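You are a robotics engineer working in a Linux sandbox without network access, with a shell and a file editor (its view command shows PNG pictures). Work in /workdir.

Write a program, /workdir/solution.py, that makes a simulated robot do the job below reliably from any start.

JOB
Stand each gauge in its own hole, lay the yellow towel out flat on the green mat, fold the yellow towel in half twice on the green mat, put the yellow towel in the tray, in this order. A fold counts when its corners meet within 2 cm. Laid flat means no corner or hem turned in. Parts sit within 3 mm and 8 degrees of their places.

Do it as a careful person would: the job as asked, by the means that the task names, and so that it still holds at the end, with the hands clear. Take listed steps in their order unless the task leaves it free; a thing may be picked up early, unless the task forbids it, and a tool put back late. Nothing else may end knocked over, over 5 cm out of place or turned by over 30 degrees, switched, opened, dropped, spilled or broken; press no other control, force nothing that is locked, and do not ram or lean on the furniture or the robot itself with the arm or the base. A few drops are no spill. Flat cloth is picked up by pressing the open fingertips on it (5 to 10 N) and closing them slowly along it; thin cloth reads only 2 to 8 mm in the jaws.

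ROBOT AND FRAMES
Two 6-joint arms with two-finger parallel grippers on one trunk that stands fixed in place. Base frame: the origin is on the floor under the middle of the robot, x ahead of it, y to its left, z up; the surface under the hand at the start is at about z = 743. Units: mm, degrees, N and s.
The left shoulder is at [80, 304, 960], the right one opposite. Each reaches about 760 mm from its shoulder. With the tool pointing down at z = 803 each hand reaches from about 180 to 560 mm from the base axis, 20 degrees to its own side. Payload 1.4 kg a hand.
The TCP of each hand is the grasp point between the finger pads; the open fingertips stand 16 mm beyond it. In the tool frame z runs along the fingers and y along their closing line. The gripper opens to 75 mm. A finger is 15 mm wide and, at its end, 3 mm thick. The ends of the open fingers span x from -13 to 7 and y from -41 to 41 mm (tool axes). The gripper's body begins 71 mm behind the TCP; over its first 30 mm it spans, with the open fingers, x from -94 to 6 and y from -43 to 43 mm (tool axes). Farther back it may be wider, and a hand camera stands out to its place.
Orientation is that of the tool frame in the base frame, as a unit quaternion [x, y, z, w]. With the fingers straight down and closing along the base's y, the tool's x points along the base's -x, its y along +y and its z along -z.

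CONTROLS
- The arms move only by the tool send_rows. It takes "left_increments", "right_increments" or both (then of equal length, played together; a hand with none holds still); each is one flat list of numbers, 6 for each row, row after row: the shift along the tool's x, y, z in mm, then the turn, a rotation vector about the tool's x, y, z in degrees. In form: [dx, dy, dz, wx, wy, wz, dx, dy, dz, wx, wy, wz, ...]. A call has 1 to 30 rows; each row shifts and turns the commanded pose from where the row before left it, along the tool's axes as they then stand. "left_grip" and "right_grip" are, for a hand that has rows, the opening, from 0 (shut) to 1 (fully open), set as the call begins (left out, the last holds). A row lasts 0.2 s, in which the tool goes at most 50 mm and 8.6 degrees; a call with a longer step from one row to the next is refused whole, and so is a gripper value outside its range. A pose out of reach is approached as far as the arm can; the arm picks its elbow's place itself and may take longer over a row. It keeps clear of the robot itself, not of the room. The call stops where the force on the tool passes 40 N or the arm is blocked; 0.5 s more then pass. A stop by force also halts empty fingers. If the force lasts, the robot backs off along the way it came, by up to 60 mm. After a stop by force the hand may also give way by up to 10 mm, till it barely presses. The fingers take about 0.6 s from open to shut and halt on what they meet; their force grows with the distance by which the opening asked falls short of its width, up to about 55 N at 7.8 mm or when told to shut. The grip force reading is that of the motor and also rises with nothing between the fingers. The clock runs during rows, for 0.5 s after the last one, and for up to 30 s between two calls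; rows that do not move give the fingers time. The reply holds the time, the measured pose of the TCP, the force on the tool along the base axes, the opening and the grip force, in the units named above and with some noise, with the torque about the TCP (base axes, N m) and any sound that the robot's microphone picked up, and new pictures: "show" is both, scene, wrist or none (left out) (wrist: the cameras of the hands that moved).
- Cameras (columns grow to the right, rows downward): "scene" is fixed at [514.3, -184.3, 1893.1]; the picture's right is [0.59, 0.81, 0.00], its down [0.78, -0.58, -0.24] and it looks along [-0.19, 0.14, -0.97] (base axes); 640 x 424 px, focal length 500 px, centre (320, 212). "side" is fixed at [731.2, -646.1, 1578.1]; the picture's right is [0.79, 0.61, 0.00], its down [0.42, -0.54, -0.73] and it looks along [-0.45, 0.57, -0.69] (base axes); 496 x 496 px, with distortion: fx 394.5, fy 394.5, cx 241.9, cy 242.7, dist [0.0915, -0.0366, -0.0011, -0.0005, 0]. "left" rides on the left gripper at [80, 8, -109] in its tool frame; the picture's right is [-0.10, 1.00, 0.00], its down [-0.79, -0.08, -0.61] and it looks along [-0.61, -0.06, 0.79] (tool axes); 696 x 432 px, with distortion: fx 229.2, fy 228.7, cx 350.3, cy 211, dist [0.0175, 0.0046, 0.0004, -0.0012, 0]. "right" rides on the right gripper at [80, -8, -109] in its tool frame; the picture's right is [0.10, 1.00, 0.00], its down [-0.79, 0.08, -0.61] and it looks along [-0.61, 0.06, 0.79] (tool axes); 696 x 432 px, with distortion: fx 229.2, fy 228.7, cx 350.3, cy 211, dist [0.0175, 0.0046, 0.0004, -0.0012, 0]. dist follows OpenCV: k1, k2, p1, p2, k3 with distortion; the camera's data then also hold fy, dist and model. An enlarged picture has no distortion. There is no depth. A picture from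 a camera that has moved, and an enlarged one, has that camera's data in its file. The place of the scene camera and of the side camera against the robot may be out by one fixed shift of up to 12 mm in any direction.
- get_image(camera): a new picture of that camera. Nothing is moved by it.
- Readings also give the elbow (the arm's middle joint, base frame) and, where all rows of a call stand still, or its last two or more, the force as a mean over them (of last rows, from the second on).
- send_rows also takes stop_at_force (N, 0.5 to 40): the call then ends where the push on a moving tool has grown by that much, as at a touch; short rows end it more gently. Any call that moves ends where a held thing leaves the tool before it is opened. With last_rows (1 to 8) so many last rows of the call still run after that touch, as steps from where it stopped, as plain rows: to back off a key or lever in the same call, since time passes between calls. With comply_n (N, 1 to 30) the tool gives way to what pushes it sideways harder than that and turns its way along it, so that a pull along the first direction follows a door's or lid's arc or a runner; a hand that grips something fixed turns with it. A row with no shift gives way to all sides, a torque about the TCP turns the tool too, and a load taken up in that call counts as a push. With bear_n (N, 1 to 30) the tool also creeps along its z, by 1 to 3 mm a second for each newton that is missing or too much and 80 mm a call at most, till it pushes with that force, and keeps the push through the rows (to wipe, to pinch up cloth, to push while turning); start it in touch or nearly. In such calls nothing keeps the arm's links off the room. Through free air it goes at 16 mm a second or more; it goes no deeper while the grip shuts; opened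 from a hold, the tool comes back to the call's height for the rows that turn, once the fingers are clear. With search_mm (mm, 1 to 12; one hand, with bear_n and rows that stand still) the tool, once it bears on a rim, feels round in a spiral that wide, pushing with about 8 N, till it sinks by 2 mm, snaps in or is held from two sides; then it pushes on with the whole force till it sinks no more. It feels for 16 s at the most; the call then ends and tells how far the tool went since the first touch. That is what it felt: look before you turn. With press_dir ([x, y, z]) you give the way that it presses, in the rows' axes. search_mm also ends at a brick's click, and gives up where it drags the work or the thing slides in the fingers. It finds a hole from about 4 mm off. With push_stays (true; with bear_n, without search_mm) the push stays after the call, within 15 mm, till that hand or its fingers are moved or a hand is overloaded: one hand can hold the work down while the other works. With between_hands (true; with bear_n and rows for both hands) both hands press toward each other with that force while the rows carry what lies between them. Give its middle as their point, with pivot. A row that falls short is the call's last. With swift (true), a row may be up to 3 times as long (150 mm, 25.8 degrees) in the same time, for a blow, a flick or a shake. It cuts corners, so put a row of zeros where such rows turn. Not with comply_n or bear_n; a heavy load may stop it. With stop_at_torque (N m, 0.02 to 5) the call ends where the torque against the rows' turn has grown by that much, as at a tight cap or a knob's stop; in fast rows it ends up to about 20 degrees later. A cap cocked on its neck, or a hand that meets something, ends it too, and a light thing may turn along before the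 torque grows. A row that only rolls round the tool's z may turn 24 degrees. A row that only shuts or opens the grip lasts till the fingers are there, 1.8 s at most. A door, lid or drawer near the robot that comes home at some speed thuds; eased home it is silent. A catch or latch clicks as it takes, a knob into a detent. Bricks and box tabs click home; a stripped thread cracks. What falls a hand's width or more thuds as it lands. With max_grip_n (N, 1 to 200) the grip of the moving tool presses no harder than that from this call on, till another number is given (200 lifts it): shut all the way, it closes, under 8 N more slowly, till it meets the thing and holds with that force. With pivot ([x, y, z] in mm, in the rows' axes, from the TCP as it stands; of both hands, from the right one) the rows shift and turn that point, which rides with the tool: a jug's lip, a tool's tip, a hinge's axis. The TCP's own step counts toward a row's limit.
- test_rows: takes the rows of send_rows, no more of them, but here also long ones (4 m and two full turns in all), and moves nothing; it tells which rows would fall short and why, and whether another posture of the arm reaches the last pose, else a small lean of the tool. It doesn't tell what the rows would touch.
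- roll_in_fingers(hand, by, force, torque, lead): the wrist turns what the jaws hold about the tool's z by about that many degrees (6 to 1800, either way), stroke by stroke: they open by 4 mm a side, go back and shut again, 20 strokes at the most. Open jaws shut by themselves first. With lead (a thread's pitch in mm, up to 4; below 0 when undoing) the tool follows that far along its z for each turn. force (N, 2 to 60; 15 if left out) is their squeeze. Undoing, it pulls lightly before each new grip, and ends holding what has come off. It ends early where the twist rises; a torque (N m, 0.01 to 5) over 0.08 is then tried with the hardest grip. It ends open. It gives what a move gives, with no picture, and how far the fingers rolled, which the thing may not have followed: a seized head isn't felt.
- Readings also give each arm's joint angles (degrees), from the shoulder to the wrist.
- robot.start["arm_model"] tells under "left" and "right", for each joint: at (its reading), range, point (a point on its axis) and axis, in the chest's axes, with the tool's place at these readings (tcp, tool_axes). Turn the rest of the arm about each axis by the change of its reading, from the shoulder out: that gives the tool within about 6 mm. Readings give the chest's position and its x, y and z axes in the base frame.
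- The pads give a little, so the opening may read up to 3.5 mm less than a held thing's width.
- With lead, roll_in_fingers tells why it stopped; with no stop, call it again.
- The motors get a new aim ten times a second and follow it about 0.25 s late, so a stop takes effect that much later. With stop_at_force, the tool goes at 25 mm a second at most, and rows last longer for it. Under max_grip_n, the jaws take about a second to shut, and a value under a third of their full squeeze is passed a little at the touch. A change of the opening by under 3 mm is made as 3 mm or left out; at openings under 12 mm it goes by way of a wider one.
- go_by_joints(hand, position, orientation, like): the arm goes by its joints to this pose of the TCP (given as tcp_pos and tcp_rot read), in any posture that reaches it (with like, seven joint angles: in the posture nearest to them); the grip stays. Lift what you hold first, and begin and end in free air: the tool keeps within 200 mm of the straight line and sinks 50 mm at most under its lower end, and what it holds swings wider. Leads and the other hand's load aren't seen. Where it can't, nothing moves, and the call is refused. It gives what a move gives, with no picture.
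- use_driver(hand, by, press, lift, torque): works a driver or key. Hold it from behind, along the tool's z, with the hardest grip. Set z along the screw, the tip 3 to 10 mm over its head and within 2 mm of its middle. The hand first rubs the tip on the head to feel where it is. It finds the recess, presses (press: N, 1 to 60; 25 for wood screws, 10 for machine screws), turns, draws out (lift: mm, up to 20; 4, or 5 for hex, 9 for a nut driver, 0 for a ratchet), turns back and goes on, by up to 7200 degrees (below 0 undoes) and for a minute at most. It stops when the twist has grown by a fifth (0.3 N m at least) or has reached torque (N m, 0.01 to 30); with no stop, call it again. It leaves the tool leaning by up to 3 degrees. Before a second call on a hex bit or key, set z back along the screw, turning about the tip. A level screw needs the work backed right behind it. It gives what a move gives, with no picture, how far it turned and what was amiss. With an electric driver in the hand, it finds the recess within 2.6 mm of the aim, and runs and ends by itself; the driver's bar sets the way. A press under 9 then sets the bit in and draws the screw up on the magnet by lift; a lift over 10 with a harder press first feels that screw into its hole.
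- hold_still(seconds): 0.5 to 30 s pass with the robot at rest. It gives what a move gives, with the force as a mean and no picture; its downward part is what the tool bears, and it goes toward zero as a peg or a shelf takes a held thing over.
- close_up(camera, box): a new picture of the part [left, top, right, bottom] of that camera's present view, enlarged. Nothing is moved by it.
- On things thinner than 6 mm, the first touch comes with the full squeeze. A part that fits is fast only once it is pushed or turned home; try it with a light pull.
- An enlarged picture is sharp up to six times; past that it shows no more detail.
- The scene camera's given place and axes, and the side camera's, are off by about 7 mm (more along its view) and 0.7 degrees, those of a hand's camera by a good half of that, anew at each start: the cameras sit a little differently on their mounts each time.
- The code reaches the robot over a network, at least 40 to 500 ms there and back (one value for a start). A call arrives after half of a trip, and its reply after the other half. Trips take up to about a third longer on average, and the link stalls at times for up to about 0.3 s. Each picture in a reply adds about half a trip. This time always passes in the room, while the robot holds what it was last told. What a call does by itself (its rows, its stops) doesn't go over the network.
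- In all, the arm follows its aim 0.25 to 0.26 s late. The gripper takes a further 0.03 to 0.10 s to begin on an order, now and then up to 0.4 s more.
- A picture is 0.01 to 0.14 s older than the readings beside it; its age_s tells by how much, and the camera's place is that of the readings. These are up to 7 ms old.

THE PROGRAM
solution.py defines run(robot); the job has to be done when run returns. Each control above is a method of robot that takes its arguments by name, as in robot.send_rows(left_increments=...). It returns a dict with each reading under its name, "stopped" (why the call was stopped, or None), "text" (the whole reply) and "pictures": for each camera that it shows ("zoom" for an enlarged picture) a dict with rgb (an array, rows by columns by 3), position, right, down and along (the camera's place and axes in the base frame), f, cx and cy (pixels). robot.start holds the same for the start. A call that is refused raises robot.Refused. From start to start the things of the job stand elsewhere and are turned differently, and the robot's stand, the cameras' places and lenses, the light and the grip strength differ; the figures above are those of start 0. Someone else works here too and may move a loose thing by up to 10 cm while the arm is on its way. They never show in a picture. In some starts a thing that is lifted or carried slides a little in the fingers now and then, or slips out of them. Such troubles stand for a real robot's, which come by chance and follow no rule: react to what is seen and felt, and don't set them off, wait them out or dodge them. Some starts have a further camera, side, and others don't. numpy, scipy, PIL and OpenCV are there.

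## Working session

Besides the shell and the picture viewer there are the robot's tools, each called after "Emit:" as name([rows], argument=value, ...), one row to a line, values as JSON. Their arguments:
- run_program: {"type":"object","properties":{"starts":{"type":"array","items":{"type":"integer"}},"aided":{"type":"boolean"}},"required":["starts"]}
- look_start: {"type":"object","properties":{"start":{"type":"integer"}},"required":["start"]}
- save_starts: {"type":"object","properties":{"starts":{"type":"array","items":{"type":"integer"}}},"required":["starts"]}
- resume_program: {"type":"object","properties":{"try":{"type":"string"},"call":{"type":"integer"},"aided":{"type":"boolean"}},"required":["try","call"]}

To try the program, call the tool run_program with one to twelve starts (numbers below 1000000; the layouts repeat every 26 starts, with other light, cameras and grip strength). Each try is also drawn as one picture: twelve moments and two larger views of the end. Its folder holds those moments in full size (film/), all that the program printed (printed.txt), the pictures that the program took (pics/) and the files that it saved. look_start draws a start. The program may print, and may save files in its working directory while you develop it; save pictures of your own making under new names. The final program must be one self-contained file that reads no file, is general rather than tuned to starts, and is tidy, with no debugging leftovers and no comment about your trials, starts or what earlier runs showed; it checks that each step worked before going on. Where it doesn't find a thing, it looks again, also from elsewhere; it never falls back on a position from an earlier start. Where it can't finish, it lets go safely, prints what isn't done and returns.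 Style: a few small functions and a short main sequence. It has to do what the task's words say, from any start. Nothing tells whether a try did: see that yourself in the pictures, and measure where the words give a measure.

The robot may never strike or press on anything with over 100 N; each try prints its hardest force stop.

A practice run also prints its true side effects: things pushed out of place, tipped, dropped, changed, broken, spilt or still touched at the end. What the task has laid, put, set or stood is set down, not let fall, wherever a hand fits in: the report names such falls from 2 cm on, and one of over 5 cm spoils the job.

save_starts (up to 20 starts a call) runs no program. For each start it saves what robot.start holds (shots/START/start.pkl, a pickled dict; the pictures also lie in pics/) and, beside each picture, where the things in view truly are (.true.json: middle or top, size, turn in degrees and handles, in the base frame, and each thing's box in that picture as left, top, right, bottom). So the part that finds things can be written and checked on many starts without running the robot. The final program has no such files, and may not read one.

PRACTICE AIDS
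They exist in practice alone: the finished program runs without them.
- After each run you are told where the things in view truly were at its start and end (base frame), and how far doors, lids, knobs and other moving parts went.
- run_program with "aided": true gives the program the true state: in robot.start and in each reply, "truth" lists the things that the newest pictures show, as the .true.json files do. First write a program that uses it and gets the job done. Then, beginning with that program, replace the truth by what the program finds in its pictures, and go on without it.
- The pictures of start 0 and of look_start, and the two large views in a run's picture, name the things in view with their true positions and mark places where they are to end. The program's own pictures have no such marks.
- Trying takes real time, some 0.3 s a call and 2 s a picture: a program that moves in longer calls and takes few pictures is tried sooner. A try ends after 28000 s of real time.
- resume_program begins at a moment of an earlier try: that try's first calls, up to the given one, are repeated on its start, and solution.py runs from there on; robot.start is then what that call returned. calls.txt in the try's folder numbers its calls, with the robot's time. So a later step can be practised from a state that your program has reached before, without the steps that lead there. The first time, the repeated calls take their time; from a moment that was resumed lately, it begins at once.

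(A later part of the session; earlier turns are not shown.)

```bash
cd /workdir; ls; wc -l src/*.py; cat bt.sh; cat src/z9.py; cat src/y4.py; cat src/y0.py; cat src/dev.py
```

```text
__pycache__
around.pkl
bl.pkl
bt.sh
build.sh
cal.pkl
cam.py
e2.py
ears.pkl
f2.py
i_fold_ctx14.txt
k1.py
k2.py
k3.py
k4.py
k5.py
kin.py
last.py
lays.py
lib.py
mont.py
mv.py
mv2.py
o.sh
off.py
pics
poses.pkl
queue.txt
res.sh
runs
s2.py
s3.py
s4.py
s5.py
s6.py
seq.py
shots
show.py
show2.py
solution.py
src
src_ctx3
start0
state
t1.py
t10.py
t11.py
t12.py
t13.py
t14.py
t15.py
t16.py
t17.py
t18.py
t19.py
t2.py
t20.py
t21.py
t22.py
t23.py
t24.py
t25.py
t26.py
t27.py
t28.py
t29.py
t3.py
t30.py
t31.py
t32.py
t33.py
t34.py
t35.py
t36.py
t4.py
t40.py
t41.py
t42.py
t43.py
t44.py
t5.py
t50.py
t51.py
t52.py
t53.py
t6.py
t60.py
t61.py
t62.py
t63.py
t7.py
t70.py
t71.py
t8.py
t80.py
t9.py
tab.py
v
vs.py
   448 src/a_core.py
   132 src/b_calib.py
     7 src/c_plan.py
   173 src/d_see.py
    73 src/dev.py
   454 src/e_gauges.py
   288 src/f_towel.py
   176 src/g_see.py
   381 src/h_hold.py
   211 src/i_fold.py
    87 src/w0.py
    16 src/w1.py
    29 src/w2.py
    80 src/w3.py
    72 src/w4.py
    40 src/w5.py
    25 src/x1.py
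    56 src/x2.py
    18 src/x3.py
    55 src/x4.py
    31 src/x5.py
     7 src/x6.py
    25 src/y0.py
    59 src/y1.py
   104 src/y2.py
    21 src/y3.py
    67 src/y4.py
    32 src/z1.py
    37 src/z10.py
    36 src/z11.py
    52 src/z12.py
    24 src/z13.py
    46 src/z14.py
    58 src/z15.py
    33 src/z16.py
     8 src/z17.py
    20 src/z18.py
    39 src/z19.py
    14 src/z2.py
    47 src/z20.py
    77 src/z21.py
    48 src/z22.py
    54 src/z23.py
    65 src/z24.py
    76 src/z25.py
    35 src/z26.py
    31 src/z27.py
    44 src/z28.py
    11 src/z29.py
     6 src/z3.py
    57 src/z30.py
    65 src/z31.py
    63 src/z32.py
    15 src/z4.py
     8 src/z5.py
    11 src/z6.py
     8 src/z7.py
     7 src/z8.py
    13 src/z9.py
  4275 total
#!/bin/bash
./build.sh a_core.py b_calib.py c_plan.py d_see.py e_gauges.py g_see.py h_hold.py i_fold.py dev.py y0.py y4.py $1

TOWEL_ROUNDS = 40
def main(robot):
    P['limit'] = 750; q = POP(); P.update(q); OUT(q)
    rig = RIG(robot)
    if robot.start['time'] < 1 or P.get('gauges'):
        try: stand_gauges(rig); DEBUG('gauges done')
        except Failed as e: DEBUG('FAILED', e); rig.block = truth_block()
        SAVE(rig)
    else: rig.block = truth_block(); rig.grip({rig.left: None}, 1)
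    rig.swing({arm: parked(arm) for arm in rig.arms}); see_tray(rig)
    OUT('TOWEL STAGE')
    lay_fold_and_stow(rig, ['gauges'])


def TC():
    t = NOW['truth'].get('yellow towel'); return None if t is None else np.array(t['own_corners'])
def TRUE_TOWEL(towel):
    C = TC()
    if C is None: return OUT('TOWEL', towel.open)
    OUT('TOWEL', towel.open, NOW['truth']['yellow towel']['lies_open'], C.astype(int).tolist(), [int(dist(C[i], C[(i + 1) % 4])) for i in range(4)])
def TRUE_CORNER(T):
    C = TC()
    if C is None: return ''
    d = dist(C[:, :2], apply(T, TIP)[:2]); return 'c%d:%.0f' % (d.argmin(), d.min())
def TRUTH(rig, tag):
    if TC() is not None: rig.look('scene'); OUT(' ' + tag, TC().astype(int).tolist())
def SHEET(sheet):
    C = TC(); more = ''
    if C is not None:
        near = [C[dist(C[:, :2], c).argmin()] for c in sheet.corners]
        more = 'true in %s z %s' % (np.array([int((c - n[:2]) @ o) for c, n, o in zip(sheet.corners, near, sheet.outward)]), np.array([int(n[2] - 744) for n in near]))
    OUT(' sheet', sheet.middle.astype(int), int(sheet.yaw), 'short', sheet.short.astype(int), 'blunt', sheet.blunt.astype(int), 'off', int(sheet.off.min()), int(sheet.off.max()), more)
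def MEET():
    C = TC()
    if C is None: return ''
    return {'%d%d' % (i, j): (int(dist(C[i], C[j])), (C[i] - C[j]).astype(int).tolist()) for i in range(4) for j in range(i) if dist(C[i], C[j]) < 100}
def tipview(rig, arm, tag='tip', r=45):
    KEEP(tag, '%.1f' % arm.width, rig.look(arm.name, apply(arm.pose, np.array([[0, -r, 16], [0, r, 16], [0, 0, -25]]))))
def side_look(rig, p, hang, r=150):
    KEEP('hang', rig.look('side' if 'side' in rig.fixed else 'scene', np.array([np.r_[p + d, z] for d in ((-r, -r), (r, r), (r, -r), (-r, r)) for z in (743, 743 + hang)])))
def TRUE_TRAY(T):
    t = NOW['truth'].get('tray')
    return '' if t is None else 'err %s' % (T[:2, 3] - np.array(t.get('top', t.get('centre')))[:2])
def POP():
    L = open('/workdir/queue.txt').read().splitlines(); open('/workdir/queue.txt', 'w').write('\n'.join(L[1:]))
    return eval(L[0]) if L and L[0].strip() else {}

P = dict(dx=6, dy=9, xoff=8, depth=24, ahead=8)
def TRUE_AT(F):
    C = TC()
    if C is None: return ''
    return apply(inv(F), C[np.argsort(dist(C[:, :2], F[:2, 3]))[:2]])[:, :2].astype(int).tolist()
def MARK(tag, rig, yaw=None):
    if TC() is None: return
    if rig: rig.look('scene')
    C = TC()
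    if yaw is not None: P['yaw'] = yaw
    if dist(C[:, None], C).max() > 300: P['m'] = np.argsort(-C[:, 1])[:2]
    if 'm' not in P: P['m'] = np.argsort(C[:, 2])[:2]
    m = C[P['m']].mean(0); D = (C - m * (1, 1, 0) - (0, 0, 744)) @ rot(z=P.get('yaw', 0))
    order = sorted(P['m'], key=lambda k: C[k, 2]); order += sorted(set(range(4)) - set(order), key=lambda k: C[k, 2])
    OUT(tag, 'max', int(dist(C[:, None], C).max()), D[order].astype(int).tolist(), m[:2].astype(int), rig.right.width if rig else '')

def HELD(rig, arm):
    if TC() is None: return
    p = tip(arm); v = rig.look(arm.name, np.array([np.r_[p[:2] + d, 744] for d in ((-55, -55), (55, 55), (55, -55), (-55, 55))]))
    C = TC(); k = dist(C[:, :2], p[:2]).argmin()
    KEEP('held', 'c%d z%d' % (k, C[k, 2] - 744), v, C[k])
def MID(rig):
    if TC() is None: return
    rig.look('scene'); OUT(' wiped', damage())
def damage():
    C = TC(); ideal = np.array([(-135, -195), (135, -195), (135, 195), (-135, 195)], float)
    best = None
    for s in (1, -1):
        I = ideal * (s, 1)
        f = least_squares(lambda x: (apply(flat(*x), level(I, 0))[:, :2] - C[:, :2]).ravel(), np.r_[C[:, :2].mean(0), heading(C[3] - C[0] + C[2] - C[1]) - 90], loss='soft_l1', f_scale=2)
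        if best is None or f.cost < best.cost: best = f
    return np.linalg.norm(best.fun.reshape(4, 2), axis=1).astype(int).tolist(), (C[:, 2] - 744).astype(int).tolist()


NAMES = dict(zip('sixteen twenty twenty-four twenty-eight thirty-two thirty-six forty'.split(), range(16, 41, 4)))
def tg(size): return ([t for n, t in NOW['truth'].items() if 'gauge' in n and NAMES[n.split()[0]] == size] + [None])[0]
def truth_block():
    b = NOW['truth']['oak block']
    return flat(*b['centre'][:2], b['yaw'], 770)
def OUT(*a):
    print('[%s]' % NOW.get('t'), *[round(float(x), 2) if isinstance(x, (float, np.floating)) else x for x in a], file=open('out.txt', 'a'))
def tfoot(s):
    t = tg(s); return np.r_[t['centre'][:2], t['centre'][2] - 31]
def TRUE_BLOCK(B):
    if 'oak block' not in NOW['truth']: return ''
    T = truth_block(); return 'err %s %.1f' % (B[:3, 3] - T[:3, 3], wrap(heading(B[:, 0]) - heading(T[:, 0])))
def TRUE_GAUGE(size, G):
    if not tg(size): return ''
    return 'err %s tilt %s' % (apply(G, 31 * UP) - tg(size)['centre'], tg(size)['tilt'])
def TRUE_BOTH(size, B, G, arm):
    ax = rot(z=90 - heading(arm.pose[:, 1])); s = 'foot %s lean %s' % (ax @ (G[:3, 3] - apply(B, np.r_[HOLES[size], 0])), np.degrees(ax @ G[:3, 2])[:2])
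    if not tg(size): return s
    tr = np.array(tg(size)['centre']) - apply(truth_block(), np.r_[HOLES[size], 0]) - G[:3, 2] * 31
    return s + ' true %s tilt %s' % (ax @ tr, tg(size)['tilt'])
def TRUE_DEPTH(size):
    return 801 - tg(size)['centre'][2] if tg(size) else ''
BACK = 3; ROUNDS = 7


import pickle, time
np.set_printoptions(precision=1, suppress=True, linewidth=200)
LOG = []
NOW = {}
def DEBUG(*a):
    print('[%s]' % NOW.get('t'), *[round(float(x), 2) if isinstance(x, (float, np.floating)) else x for x in a], flush=True)
class Spy:
    def __init__(s, robot):
        s.r = robot; s.start = robot.start; s.Refused = robot.Refused; s.n = 0; s.t0 = time.time()
        NOW['truth'] = {t['name']: t for t in robot.start.get('truth') or []}
    def __getattr__(s, name):
        def f(**k):
            r = getattr(s.r, name)(**k); s.n += 1
            if 'time' in r: NOW['reply'] = r
            NOW['t'] = '%d %.0fs' % (s.n, NOW.get('reply', {}).get('time', 0))
            NOW['truth'].update({t['name']: t for t in r.get('truth') or []})
            if r.get('stopped'): DEBUG('STOPPED', r['stopped'])
            for key in r:
                if 'sound' in key or 'heard' in key: DEBUG('NOTE', key, r[key])
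            return r
        return f
def KEEP(tag, *things):
    LOG.append((tag, NOW.get('t'), things, dict(NOW.get('truth', {}))))
def DUMP():
    def plain(o):
        if isinstance(o, View):
            d = dict(o.__dict__); d['rgb'] = cv2.imencode('.jpg', o.rgb, [cv2.IMWRITE_JPEG_QUALITY, 97, cv2.IMWRITE_JPEG_SAMPLING_FACTOR, cv2.IMWRITE_JPEG_SAMPLING_FACTOR_444])[1]; d['_view'] = 1; return d
        if isinstance(o, (tuple, list)): return [plain(x) for x in o]
        return o
    pickle.dump(plain(LOG), open('log.pkl', 'wb')); pickle.dump(MOVES, open('moves.pkl', 'wb'))
def LOAD(run):
    def back(o):
        if isinstance(o, dict) and '_view' in o:
            v = View.__new__(View); v.__dict__.update(o); v.rgb = cv2.imdecode(o['rgb'], 1); return v
        if isinstance(o, list): return [back(x) for x in o]
        return o
    return back(pickle.load(open(run + '/log.pkl', 'rb')))
def run(robot):
    spy = Spy(robot)
    try: main(spy)
    except Exception as e:
        import traceback; print('CRASH', repr(e)[:150], [(f.name, f.lineno) for f in traceback.extract_tb(e.__traceback__)][-3:])
    finally:
        DUMP(); print('real', round(time.time() - spy.t0), 'cpu', round(time.process_time()))
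def START():
    import os, re
    return int(re.search(r'start(\d+)', os.getcwd()).group(1))
def RIG(robot):
    """a calibrated rig, from the saved state when resuming"""
    import os
    f = '/workdir/state/%d.pkl' % START()
    if robot.start['time'] > 0.5 and os.path.exists(f):
        rig = pickle.load(open(f, 'rb'))
        R = Rig.__new__(Rig); R.robot = robot
        def view(d): v = View.__new__(View); v.__dict__.update(d); return v
        def arm(d): a = Arm.__new__(Arm); a.__dict__.update(d); a.read(robot.start); a.command = None; a.load = 0.0; a.sag = a.sag * 0; return a
        R.__dict__.update(rig['rest']); R.plain = {k: view(d) for k, d in rig['plain'].items()}
        R.left, R.right = R.arms = [arm(d) for d in rig['arms']]
        return R
    if robot.start['time'] > 0.5:
        now = robot.start; robot.start = pickle.load(open('/workdir/shots/%d/start.pkl' % START(), 'rb'))
        R = Rig(robot); [a.read(now) for a in R.arms]
    else: R = Rig(robot)
    calibrate(R); SAVE(R)
    return R
def SAVE(R):
    rest = {k: v for k, v in R.__dict__.items() if k not in ('robot', 'left', 'right', 'arms', 'plain')}
    pickle.dump(dict(rest=rest, plain={k: v.__dict__ for k, v in R.plain.items()}, arms=[a.__dict__ for a in R.arms]), open('/workdir/state/%d.pkl' % START(), 'wb'))
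MOVES = []
def DEBUG_MOVE(arm, path, rest, pressing):
    if rest and not pressing: MOVES.append((arm.name, np.array(path), arm.q, arm.usual.copy(), (arm.forward(arm.q) - arm.forward(path[-1]))[:3, 3], arm.command, arm.run.copy()))
```

```bash
cd /workdir; cat src/h_hold.py
```

```text
# ---------------------------------------------------------------- handling cloth

TIP = np.array([3.0, 0.0, 16.0])
OPENING, BEYOND_HEM, SQUEEZE = 44.0, 6.0, 20.0  # of a pinch: the jaws' opening, the outer finger's place, the force


def tip(arm):
    return apply(arm.pose, TIP)


def tip_pose(p, yaw, tilt, roll=0.0):
    return tool(p, yaw, tilt) @ frame(R=rot(x=roll)) @ frame(-TIP)


def holding(arm, p, yaw, least=0):
    """The pose with the fingertips at p and the least tilt that the arm takes with ease."""
    return max((tip_pose(p, yaw, tilt) for tilt in range(least, 95, 5)), key=lambda T: min(arm.margin(T), 7))


def limbs(arm, T):
    """Balls that cover the hand and the forearm at this pose."""
    q, wrist = arm.joints(T), apply(T, WRIST_IN_TOOL)
    elbow = arm.base + np.r_[(SHOULDER_OUT + UPPER_ARM * toward(q[1])[1]) * toward(q[0]), UPPER_ARM * toward(q[1])[0]]
    joint = apply(frame(wrist, rot(z=q[0]) @ rot(y=q[1] + q[2] + q[3] - 180)), WRIST_DROP * UP)
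    forearm = [np.r_[joint + t * (elbow - joint), 78] for t in np.linspace(0, 1, 6)]
    return np.vstack([np.c_[apply(T, HAND[:, :3]), HAND[:, 3]], forearm])


def apart(poses):
    """The least gap between the two arms."""
    a, b = [limbs(arm, T) for arm, T in poses.items()]
    return (dist(a[:, None, :3], b[:, :3]) - a[:, None, 3] - b[:, 3]).min()


def obstacles(rig):
    """The robot's beam, the block with its gauges, and the tray's walls."""
    walls = [(rig.tray @ flat(*(side * axis * TRAY_HALF), 0), (1 - axis) * TRAY_HALF, 4, TRAY_RIM)
             for axis in np.eye(2) for side in (1, -1)]
    return walls + [BEAM[:2] + (12, 892), (rig.block, BLOCK_HALF, 0, BLOCK_TOP + GAUGE_HEIGHT - HOLE_DEPTH)]


def carried(T, way, ahead, up, lean=0.0):
    """The pose with the fingertips moved on that way and up, and the hand leaning ahead of them."""
    p = apply(T, TIP)
    return frame(p + level(ahead * way, up), rot(*level(lean * normal(way), 0))) @ frame(-p) @ T


def reach_pose(rig, arm, p, yaw, roll=0.0, then=(), least=0):
    """The pose, with its worth, in which the fingertips best get to p on the mat and are then carried on."""
    def option(tilt):
        T = tip_pose(level(p, MAT_Z), yaw, tilt, roll)
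        poses = [T, shifted(T, 40 * UP)] + [carried(T, *step) for step in then]
        worth = min(arm.margin(*poses) - 2, 6)
        return (worth if worth < -6 else min(worth, *(3 * clearance(U, things) - 18 for U in poses))) - tilt / 10, T

    things = obstacles(rig)
    return max(map(option, range(least, 60, 5)), key=first)


def hover(rig, towel, poses, opening):
    """Brings the open fingertips close over the cloth, and makes sure that it is still there."""
    rig.swing({arm: above(arm, T, T[2, 3] + 85) for arm, T in poses.items()}, rest=1,
              grips=dict.fromkeys(poses, opening))
    rig.move({arm: [shifted(T, 20 * UP)] for arm, T in poses.items()}, 100, rest=1)
    if towel is not None and towel.has_moved(rig):
        raise Failed("the towel is no longer where it was seen")


def press(rig, poses, force):
    """Sets the fingertips on the mat, or on the cloth that lies there."""
    rig.move({arm: [shifted(T, 8 * UP)] for arm, T in poses.items()}, 40, rest=1)
    for load, depth in ((0.5, 0), (force / 2, 1), (force, 2)):
        for arm in poses:
            arm.load = -load
        rig.move({arm: [shifted(T, -depth * UP)] for arm, T in poses.items()}, 15, pressing=True, rest=0)


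def has_cloth(arm):
    return 0.5 < arm.width < 30


def shut_on_cloth(rig, arms, rows):
    """Shuts the jaws, and waits till they have come to rest on the cloth."""
    for _ in range(5):
        before = [arm.width for arm in arms]
        rig.grip(dict.fromkeys(arms, 0), rows, max_grip_n=SQUEEZE)
        rows = 2
        if all(arm.width < 3.5 or abs(arm.width - width) < 0.6 for arm, width in zip(arms, before)):
            break
    for arm in arms:
        arm.load = 0.0
    OUT(' shut', before, [arm.width for arm in arms])  #D
    if not all(map(has_cloth, arms)):
        raise Failed("the fingers missed the towel")


def pinch(rig, towel, poses):
    """Presses the open fingertips on the cloth and gathers it into the jaws."""
    hover(rig, towel, poses, OPENING)
    press(rig, poses, 7.0)
    shut_on_cloth(rig, poses, 8)


def lift(rig, arms, by, speed=120):
    for arm in arms:
        arm.load = 0.0
    rig.move({arm: [above(arm, arm.pose, arm.at[2] + by)] for arm in arms}, speed, rest=0)


def release(rig, arms):
    rig.grip(dict.fromkeys(arms, 40), 2)
    lift(rig, arms, 70)


def put_down(rig):
    """After any trouble: lowers onto the mat whatever cloth is still held, and takes the hands off it."""
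    for arm in rig.arms:
        arm.load = 0.0
    holders = [arm for arm in rig.arms if has_cloth(arm) and tip(arm)[2] > MAT_Z + 50]
    low = [arm for arm in rig.arms if arm not in holders and tip(arm)[2] < MAT_Z + 70]
    if low:
        release(rig, low)
    if len(holders) == 1:
        rig.swing({arm: parked(arm) for arm in rig.arms if arm not in holders})
        trail_by_one(rig, holders[0])
    elif holders:
        lay_by_two(rig, 1)


def easiest(rig, routes):
    """Of the routes, each (arm, poses), the key of the first that is taken with ease, else of the best."""
    def ease(arm, poses):
        return min(arm.margin(*poses), 6, *(clearance(T, things) / 2 for T in poses))

    things = obstacles(rig)[-2:]
    best = max(routes, key=lambda key: ease(*routes[key]))
    OUT(' easiest', routes[best][0].name, [k for k in np.atleast_1d(np.array(best, object)) if not isinstance(k, Arm)], ease(*routes[best]))  #D
    if ease(*routes[best]) < -5:
        raise Failed("the towel is out of reach")
    return best


# ---------------------------------------------------------------- laying the towel out

def room_across(rig, half, gap=25):
    """The y nearest to the robot's middle at which cloth of this half width lies on the mat, clear of the block."""
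    left = min(rig.mat[1] + MAT_HALF, apply(rig.block, rectangle(BLOCK_HALF, 0))[:, 1].min())
    least = rig.mat[1] - MAT_HALF + half
    return max(min(max(0, least + 22), left - half - gap), least)


def pinch_poses(rig, arm, hem, inward):
    """Poses for a pinch at the hem, the outer finger a little lower and beyond it; each with its worth."""
    p, options = hem + (OPENING / 2 - BEYOND_HEM) * inward, []
    for way, turn, least in product((1, -1), (0, 15, -15, 30, -30), (0, 30)):
        worth, T = reach_pose(rig, arm, p, heading(inward) + 90 * way + turn, 3.0 * way, least=least)
        options.append((worth - abs(turn) / 12, T, way))
    return [option for option in options if option[0] > -6]


def pair_worth(towel, a, b):
    """How well the towel is likely to hang open from two corners: best from the ends of a long hem that lie clean."""
    def near(length, to):
        return np.exp(-((length - to) / 40) ** 2)

    span, (length, bend) = dist(a.at, b.at), min(towel.edge(a, b), towel.edge(b, a))
    plain, clean, spread = np.clip((45 - bend) / 20, 0, 1), np.clip([a.worth, b.worth], -3, 2), towel.open > 0.92
    long = max(0.75 * near(span, LONG - 20), plain * near(length, LONG - 15)) * (7.5 if spread or clean.min() > -1 else 5.5)
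    short = plain * near(length, SHORT - 10) * (-3 if spread else 6.5)
    return clean.sum() + long + short + span / 300 - 5 * (span > LONG + 25)


def both_at(rig, x, y, z, span, turn):
    least = 25 * (turn > 0 and span < 290)
    return {arm: holding(arm, (x, y + arm.side * span / 2, z), -turn * arm.side, least) for arm in rig.arms}


def both_along(rig, points):
    poses = [both_at(rig, *point) for point in points]
    return {arm: [pose[arm] for pose in poses] for arm in rig.arms}


def lifted(rig, span, way):
    """Where the hands hold the towel up for stretching: x, y, z, their distance, and how far they are turned in."""
    return 400, room_across(rig, LONG / 2) / 2, 1000, max(span - 10, 200), 40 if way > 0 else 10


def passes(start, end):
    """Whether the arms keep clear of each other when they swing from these poses to those."""
    joints = {arm: (arm.joints(start[arm]), arm.joints(end[arm])) for arm in start}
    return all(apart({arm: arm.true_pose(a + t * (b - a), arm.errors) for arm, (a, b) in joints.items()}) > 20
               for t in np.linspace(0, 1, 8))


def plan_pair(rig, towel, corners, poses):
    """The best two corners to take: the hands' poses, and the way to trail the towel (1 is away from the robot)."""
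    options = []
    for a, b in permutations(corners, 2):
        worth, way = pair_worth(towel, a, b), -1 if cross(b.at - a.at, towel.middle - a.at) > 0 else 1
        up = both_at(rig, *lifted(rig, dist(a.at, b.at) - 50, way))
        for (ease, A, left_way), (also, B, right_way) in product(poses[rig.left, a], poses[rig.right, b]):
            ease, also = ease - 2 * (left_way < 0), also - 2 * (right_way > 0)
            options.append((worth + min(ease, also) / 4 + (ease + also) / 16, {rig.left: A, rig.right: B}, way, up))
    for worth, both, way, up in sorted(options, key=first, reverse=True)[:1500]:
        if worth > -2 and apart(both) > 20 and passes(both, up):
            OUT('PAIR', worth, [TRUE_CORNER(T) for T in both.values()], way, 'corners', [(TRUE_CORNER(frame(level(c.at, 0))), round(float(c.worth), 1)) for c in corners])  #D
            return both, way
    return None, 1


def stretch(rig, way):
    """Lifts the towel and draws the hands apart till it holds them back. Gives their distance then."""
    x, y, z, span, turn = lifted(rig, dist(tip(rig.left), tip(rig.right)), way)
    rig.swing(both_at(rig, x, y, z, span, turn), degrees=6, pressing=True)
    for span in np.arange(min(span + 20, 460), 480, 25):
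        rig.move(both_along(rig, [(x, y, z, span, turn)]), 80, pressing=True, rest=1)
        reached = dist(tip(rig.left), tip(rig.right))
        if span - reached > 14:
            break
    return max(reached - 4, 195)


def lay_points(rig, span, way):
    """The course of two hands that lay the hanging towel down, trailing it over the mat."""
    hang = np.interp(span, (230, 310, 370, 410), (LONG, SHORT, SHORT, 230)) - 27
    near = max(rig.mat[0] - MAT_HALF + 15, 285) if hang < 300 else max(rig.mat[0] - MAT_HALF - 10, 255)
    start, end = (near - 25, near + hang) if way > 0 else (near + hang + 55, near + 27)
    y = room_across(rig, span / 2 + 25, 25 if hang < 300 else 95)
    OUT(' LAY', span, hang, way, y)  #D
    return [(start, y, MAT_Z + hang + 35, span, 45 * (way > 0))] + [
        (start + t * (end - start), y, MAT_Z + max((1 - 1.08 * t) * hang + 15, 14), span, 45 * way * max(way, t))
        for t in np.linspace(0.1, 1, 10)]


def lay_along(rig, points):
    rig.swing(both_at(rig, *points[0]), degrees=6, pressing=True)
    rig.move(both_along(rig, points[1:]), 130, pressing=True)
    OUT(' laid', [tip(a) for a in rig.arms], [a.width for a in rig.arms])  #D
    release(rig, rig.arms)


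def lay_by_two(rig, way):
    """Stretches the towel between the hands and lays it down."""
    lay_along(rig, lay_points(rig, stretch(rig, way), way))


def trail_by_one(rig, arm):
    """Lets the towel hang from one hand and lays it down across the mat."""
    x, y = max(rig.mat[0] - MAT_HALF + 130, 380), room_across(rig, 215)
    route = [(x, y - arm.side * (170 - 370 * t), 1180 - min(t * 450, 420)) for t in np.linspace(0, 1, 10)]
    route = [holding(arm, p, arm.bearing(p)) for p in route]
    rig.swing({arm: route[0]}, degrees=6)
    rig.move({arm: route[1:]}, 150)
    release(rig, [arm])


def plan_one(rig, towel, poses):
    """The best pose for one hand to take a corner, or else any part of the outline."""
    options = [(min(corner.worth, 2) + ease / 4, arm, T) for (arm, corner), some in poses.items() for ease, T, _ in some]
    options = options or [(ease, arm, T) for arm in rig.arms for p in towel.rim[::100]
                          for ease, T, _ in pinch_poses(rig, arm, p, unit(towel.middle - p))]
    if not options:
        raise Failed("the towel is out of reach")
    OUT('ONE', [TRUE_CORNER(max(options, key=first)[2])])  #D
    return dict([max(options, key=first)[1:]])


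def turn_over(rig, towel, sheet):
    """Takes the far corners and lays the towel on its other face, so that what was tucked under comes on top."""
    poses = {}
    for arm, k in ((rig.left, 2), (rig.right, 1)):
        options = [option for option in pinch_poses(rig, arm, sheet.tips[k], -sheet.outward[k]) if option[2] == arm.side]
        if not options:
            return False
        poses[arm] = max(options, key=first)[1]
    OUT('TURN', [TRUE_CORNER(T) for T in poses.values()])  #D
    pinch(rig, towel, poses)
    lift(rig, poses, 45, 80)
    points = lay_points(rig, stretch(rig, 1), -1)
    lay_along(rig, [p[:4] + (min(45 + 10.5 * k, 135),) for k, p in enumerate(points)])
    return True


def plan_wipe(rig, arm, other, sheet, k):
    """The poses in which a lower fingertip passes out over a corner like a chisel, and that of the hand which holds
    the towel down behind it."""
    def option(turn, lean, tilt, yaw):
        way = ways[turn]
        T = carried(tip_pose(level(at, MAT_Z), heading(way) + yaw, tilt), way, 0, 0, -lean)
        T = T @ frame((0, 18 * np.sign(T[:2, 1] @ way), 0))
        poses = [carried(T, way, ahead, up + tilt / 10) for ahead, up in ((-55, 8), (-48, 3), (0, 3), (42, 3))]
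        hold = holds[turn]
        ease = min(arm.margin(*poses) - 2, apart({arm: poses[0], other: hold}) - 12, *(clearance(T, things) - 5 for T in poses))
        return min(ease, 5) - turn / 20 + lean / 5 - tilt / 20, poses, hold

    out, things = sheet.outward[k], obstacles(rig)
    at = sheet.corners[k] - (sheet.short[k] + 7) * out
    ways = {turn: toward(heading(out) + turn * np.sign(cross(out, arm.side * sheet.axes[1]))) for turn in (0, 15, 30, 45)}
    holds = {turn: reach_pose(rig, other, p, other.bearing(p), least=30)[1] for turn in ways for p in [at - 305 * ways[turn]]}
    return max((option(*key) for key in product(ways, (40, 30, 20), (0, 15, 30), (90, -90))), key=first)[1:]


def open_corner(rig, towel, sheet, k):
    """Pushes open a corner that lies turned over on top. Its crease would keep it standing up, so it is then bent
    the other way between the jaws."""
    (arm, other), out = rig.arms if k > 1 else rig.arms[::-1], sheet.outward[k]
    wipe, hold = plan_wipe(rig, arm, other, sheet, k)
    p = sheet.corners[k] - (6 + OPENING / 2) * out
    _, bend = max([reach_pose(rig, arm, p, heading(out) + yaw, then=[(out, -25, 0)]) for yaw in (90, -90)], key=first)
    OUT('WIPE', k, arm.margin(*wipe), arm.margin(bend), other.margin(hold), np.degrees(np.arccos(-bend[2, 2])))  #D
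    hover(rig, towel, {arm: wipe[0], other: hold}, 30)
    press(rig, {other: hold}, 7.0)
    rig.move({arm: wipe[:2]}, 40, rest=1)
    rig.move({arm: wipe[2:]}, 40, rest=1, pressing=True)
    rig.move({arm: [shifted(wipe[-1], 40 * UP)]}, 80, rest=0)
    MID(rig)  #D
    hover(rig, None, {arm: carried(bend, out, -25, 0)}, OPENING)
    rig.move({arm: [carried(bend, out, ahead, 6) for ahead in (-25, 0)]}, 40, rest=0)
    press(rig, {arm: bend}, 7.0)
    rig.grip({arm: 26}, 3)
    rig.grip({arm: OPENING + 4}, 3)
    lift(rig, rig.arms, 70)


class Spreader:
    """Works the towel toward lying flat, and keeps from making the same try over and over."""

    def __init__(self, folded=False):
        self.folded, self.doubted, self.chance = folded, [], np.random.default_rng()
        self.lays, self.turns, self.curable = 0, 0, 0.0

    def is_flat(self, rig, towel):
        sheet, slack = Sheet(towel, (SHORT, LONG)), min(max(self.turns - 1, 0), 3)
        return towel.open > 0.96 and in_place(rig, sheet) and max(sheet.short.max(), 1.5 - sheet.off.min()) < 10 + slack

    def work(self, rig, towel):
        """A towel that is nearly flat is turned over, and then its corners are opened for as long as that helps."""
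        sheet = Sheet(towel, (SHORT, LONG))
        worst, curable, self.curable = sheet.short.max(), self.curable, 0.0
        if towel.open > 0.92 and abs(sheet.yaw) < 20 and worst < 35 and np.abs(sheet.off).max() < 30:
            if 9 < worst < curable and in_place(rig, sheet):
                for k in np.flatnonzero(sheet.short > 9):
                    open_corner(rig, towel, sheet, k)
                    towel = None
                self.curable = worst - 4
                return
            self.turns += 1
            if self.turns % 4 and turn_over(rig, towel, sheet):
                self.curable = np.inf
                return
        self.lays += 1
        self.lay_anew(rig, towel)

    def lay_anew(self, rig, towel):
        """Lays the towel down anew: by two corners if such show, else by one."""
        for corner in towel.corners:
            corner.worth = min(corner.worth, 2.5) - sum(doubt for doubt, p in self.doubted if dist(corner.at, p) < 40)
            corner.worth += self.chance.normal(0, np.clip((self.lays - 4) / 4, 0, 1.5))
        corners = sorted(towel.corners, key=lambda corner: -corner.worth)[:7]
        poses = {(arm, corner): pinch_poses(rig, arm, corner.at, corner.inward) for arm in rig.arms for corner in corners}
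        both, way = (None, 1) if self.folded else plan_pair(rig, towel, corners, poses)
        both = both or plan_one(rig, towel, poses)
        self.doubted += [(1.5, apply(T, TIP)[:2]) for T in both.values()]
        pinch(rig, towel, both)
        lift(rig, both, 45, 80)
        self.folded, self.doubted = False, []
        if len(both) == 1:
            return trail_by_one(rig, *both)
        lay_by_two(rig, way)
        self.doubted = [(1.0, tip(arm)[:2]) for arm in rig.arms]


def on_mat(rig, points):
    return np.abs(apply(inv(flat(*rig.mat)), level(points, 0))[:, :2]).max() < MAT_HALF + 3


def in_place(rig, sheet):
    """Whether the towel lies on the mat with its long hems across, within reach for folding."""
    return on_mat(rig, sheet.corners) and abs(sheet.yaw) < 20 and 370 < sheet.middle[0] < 510
```

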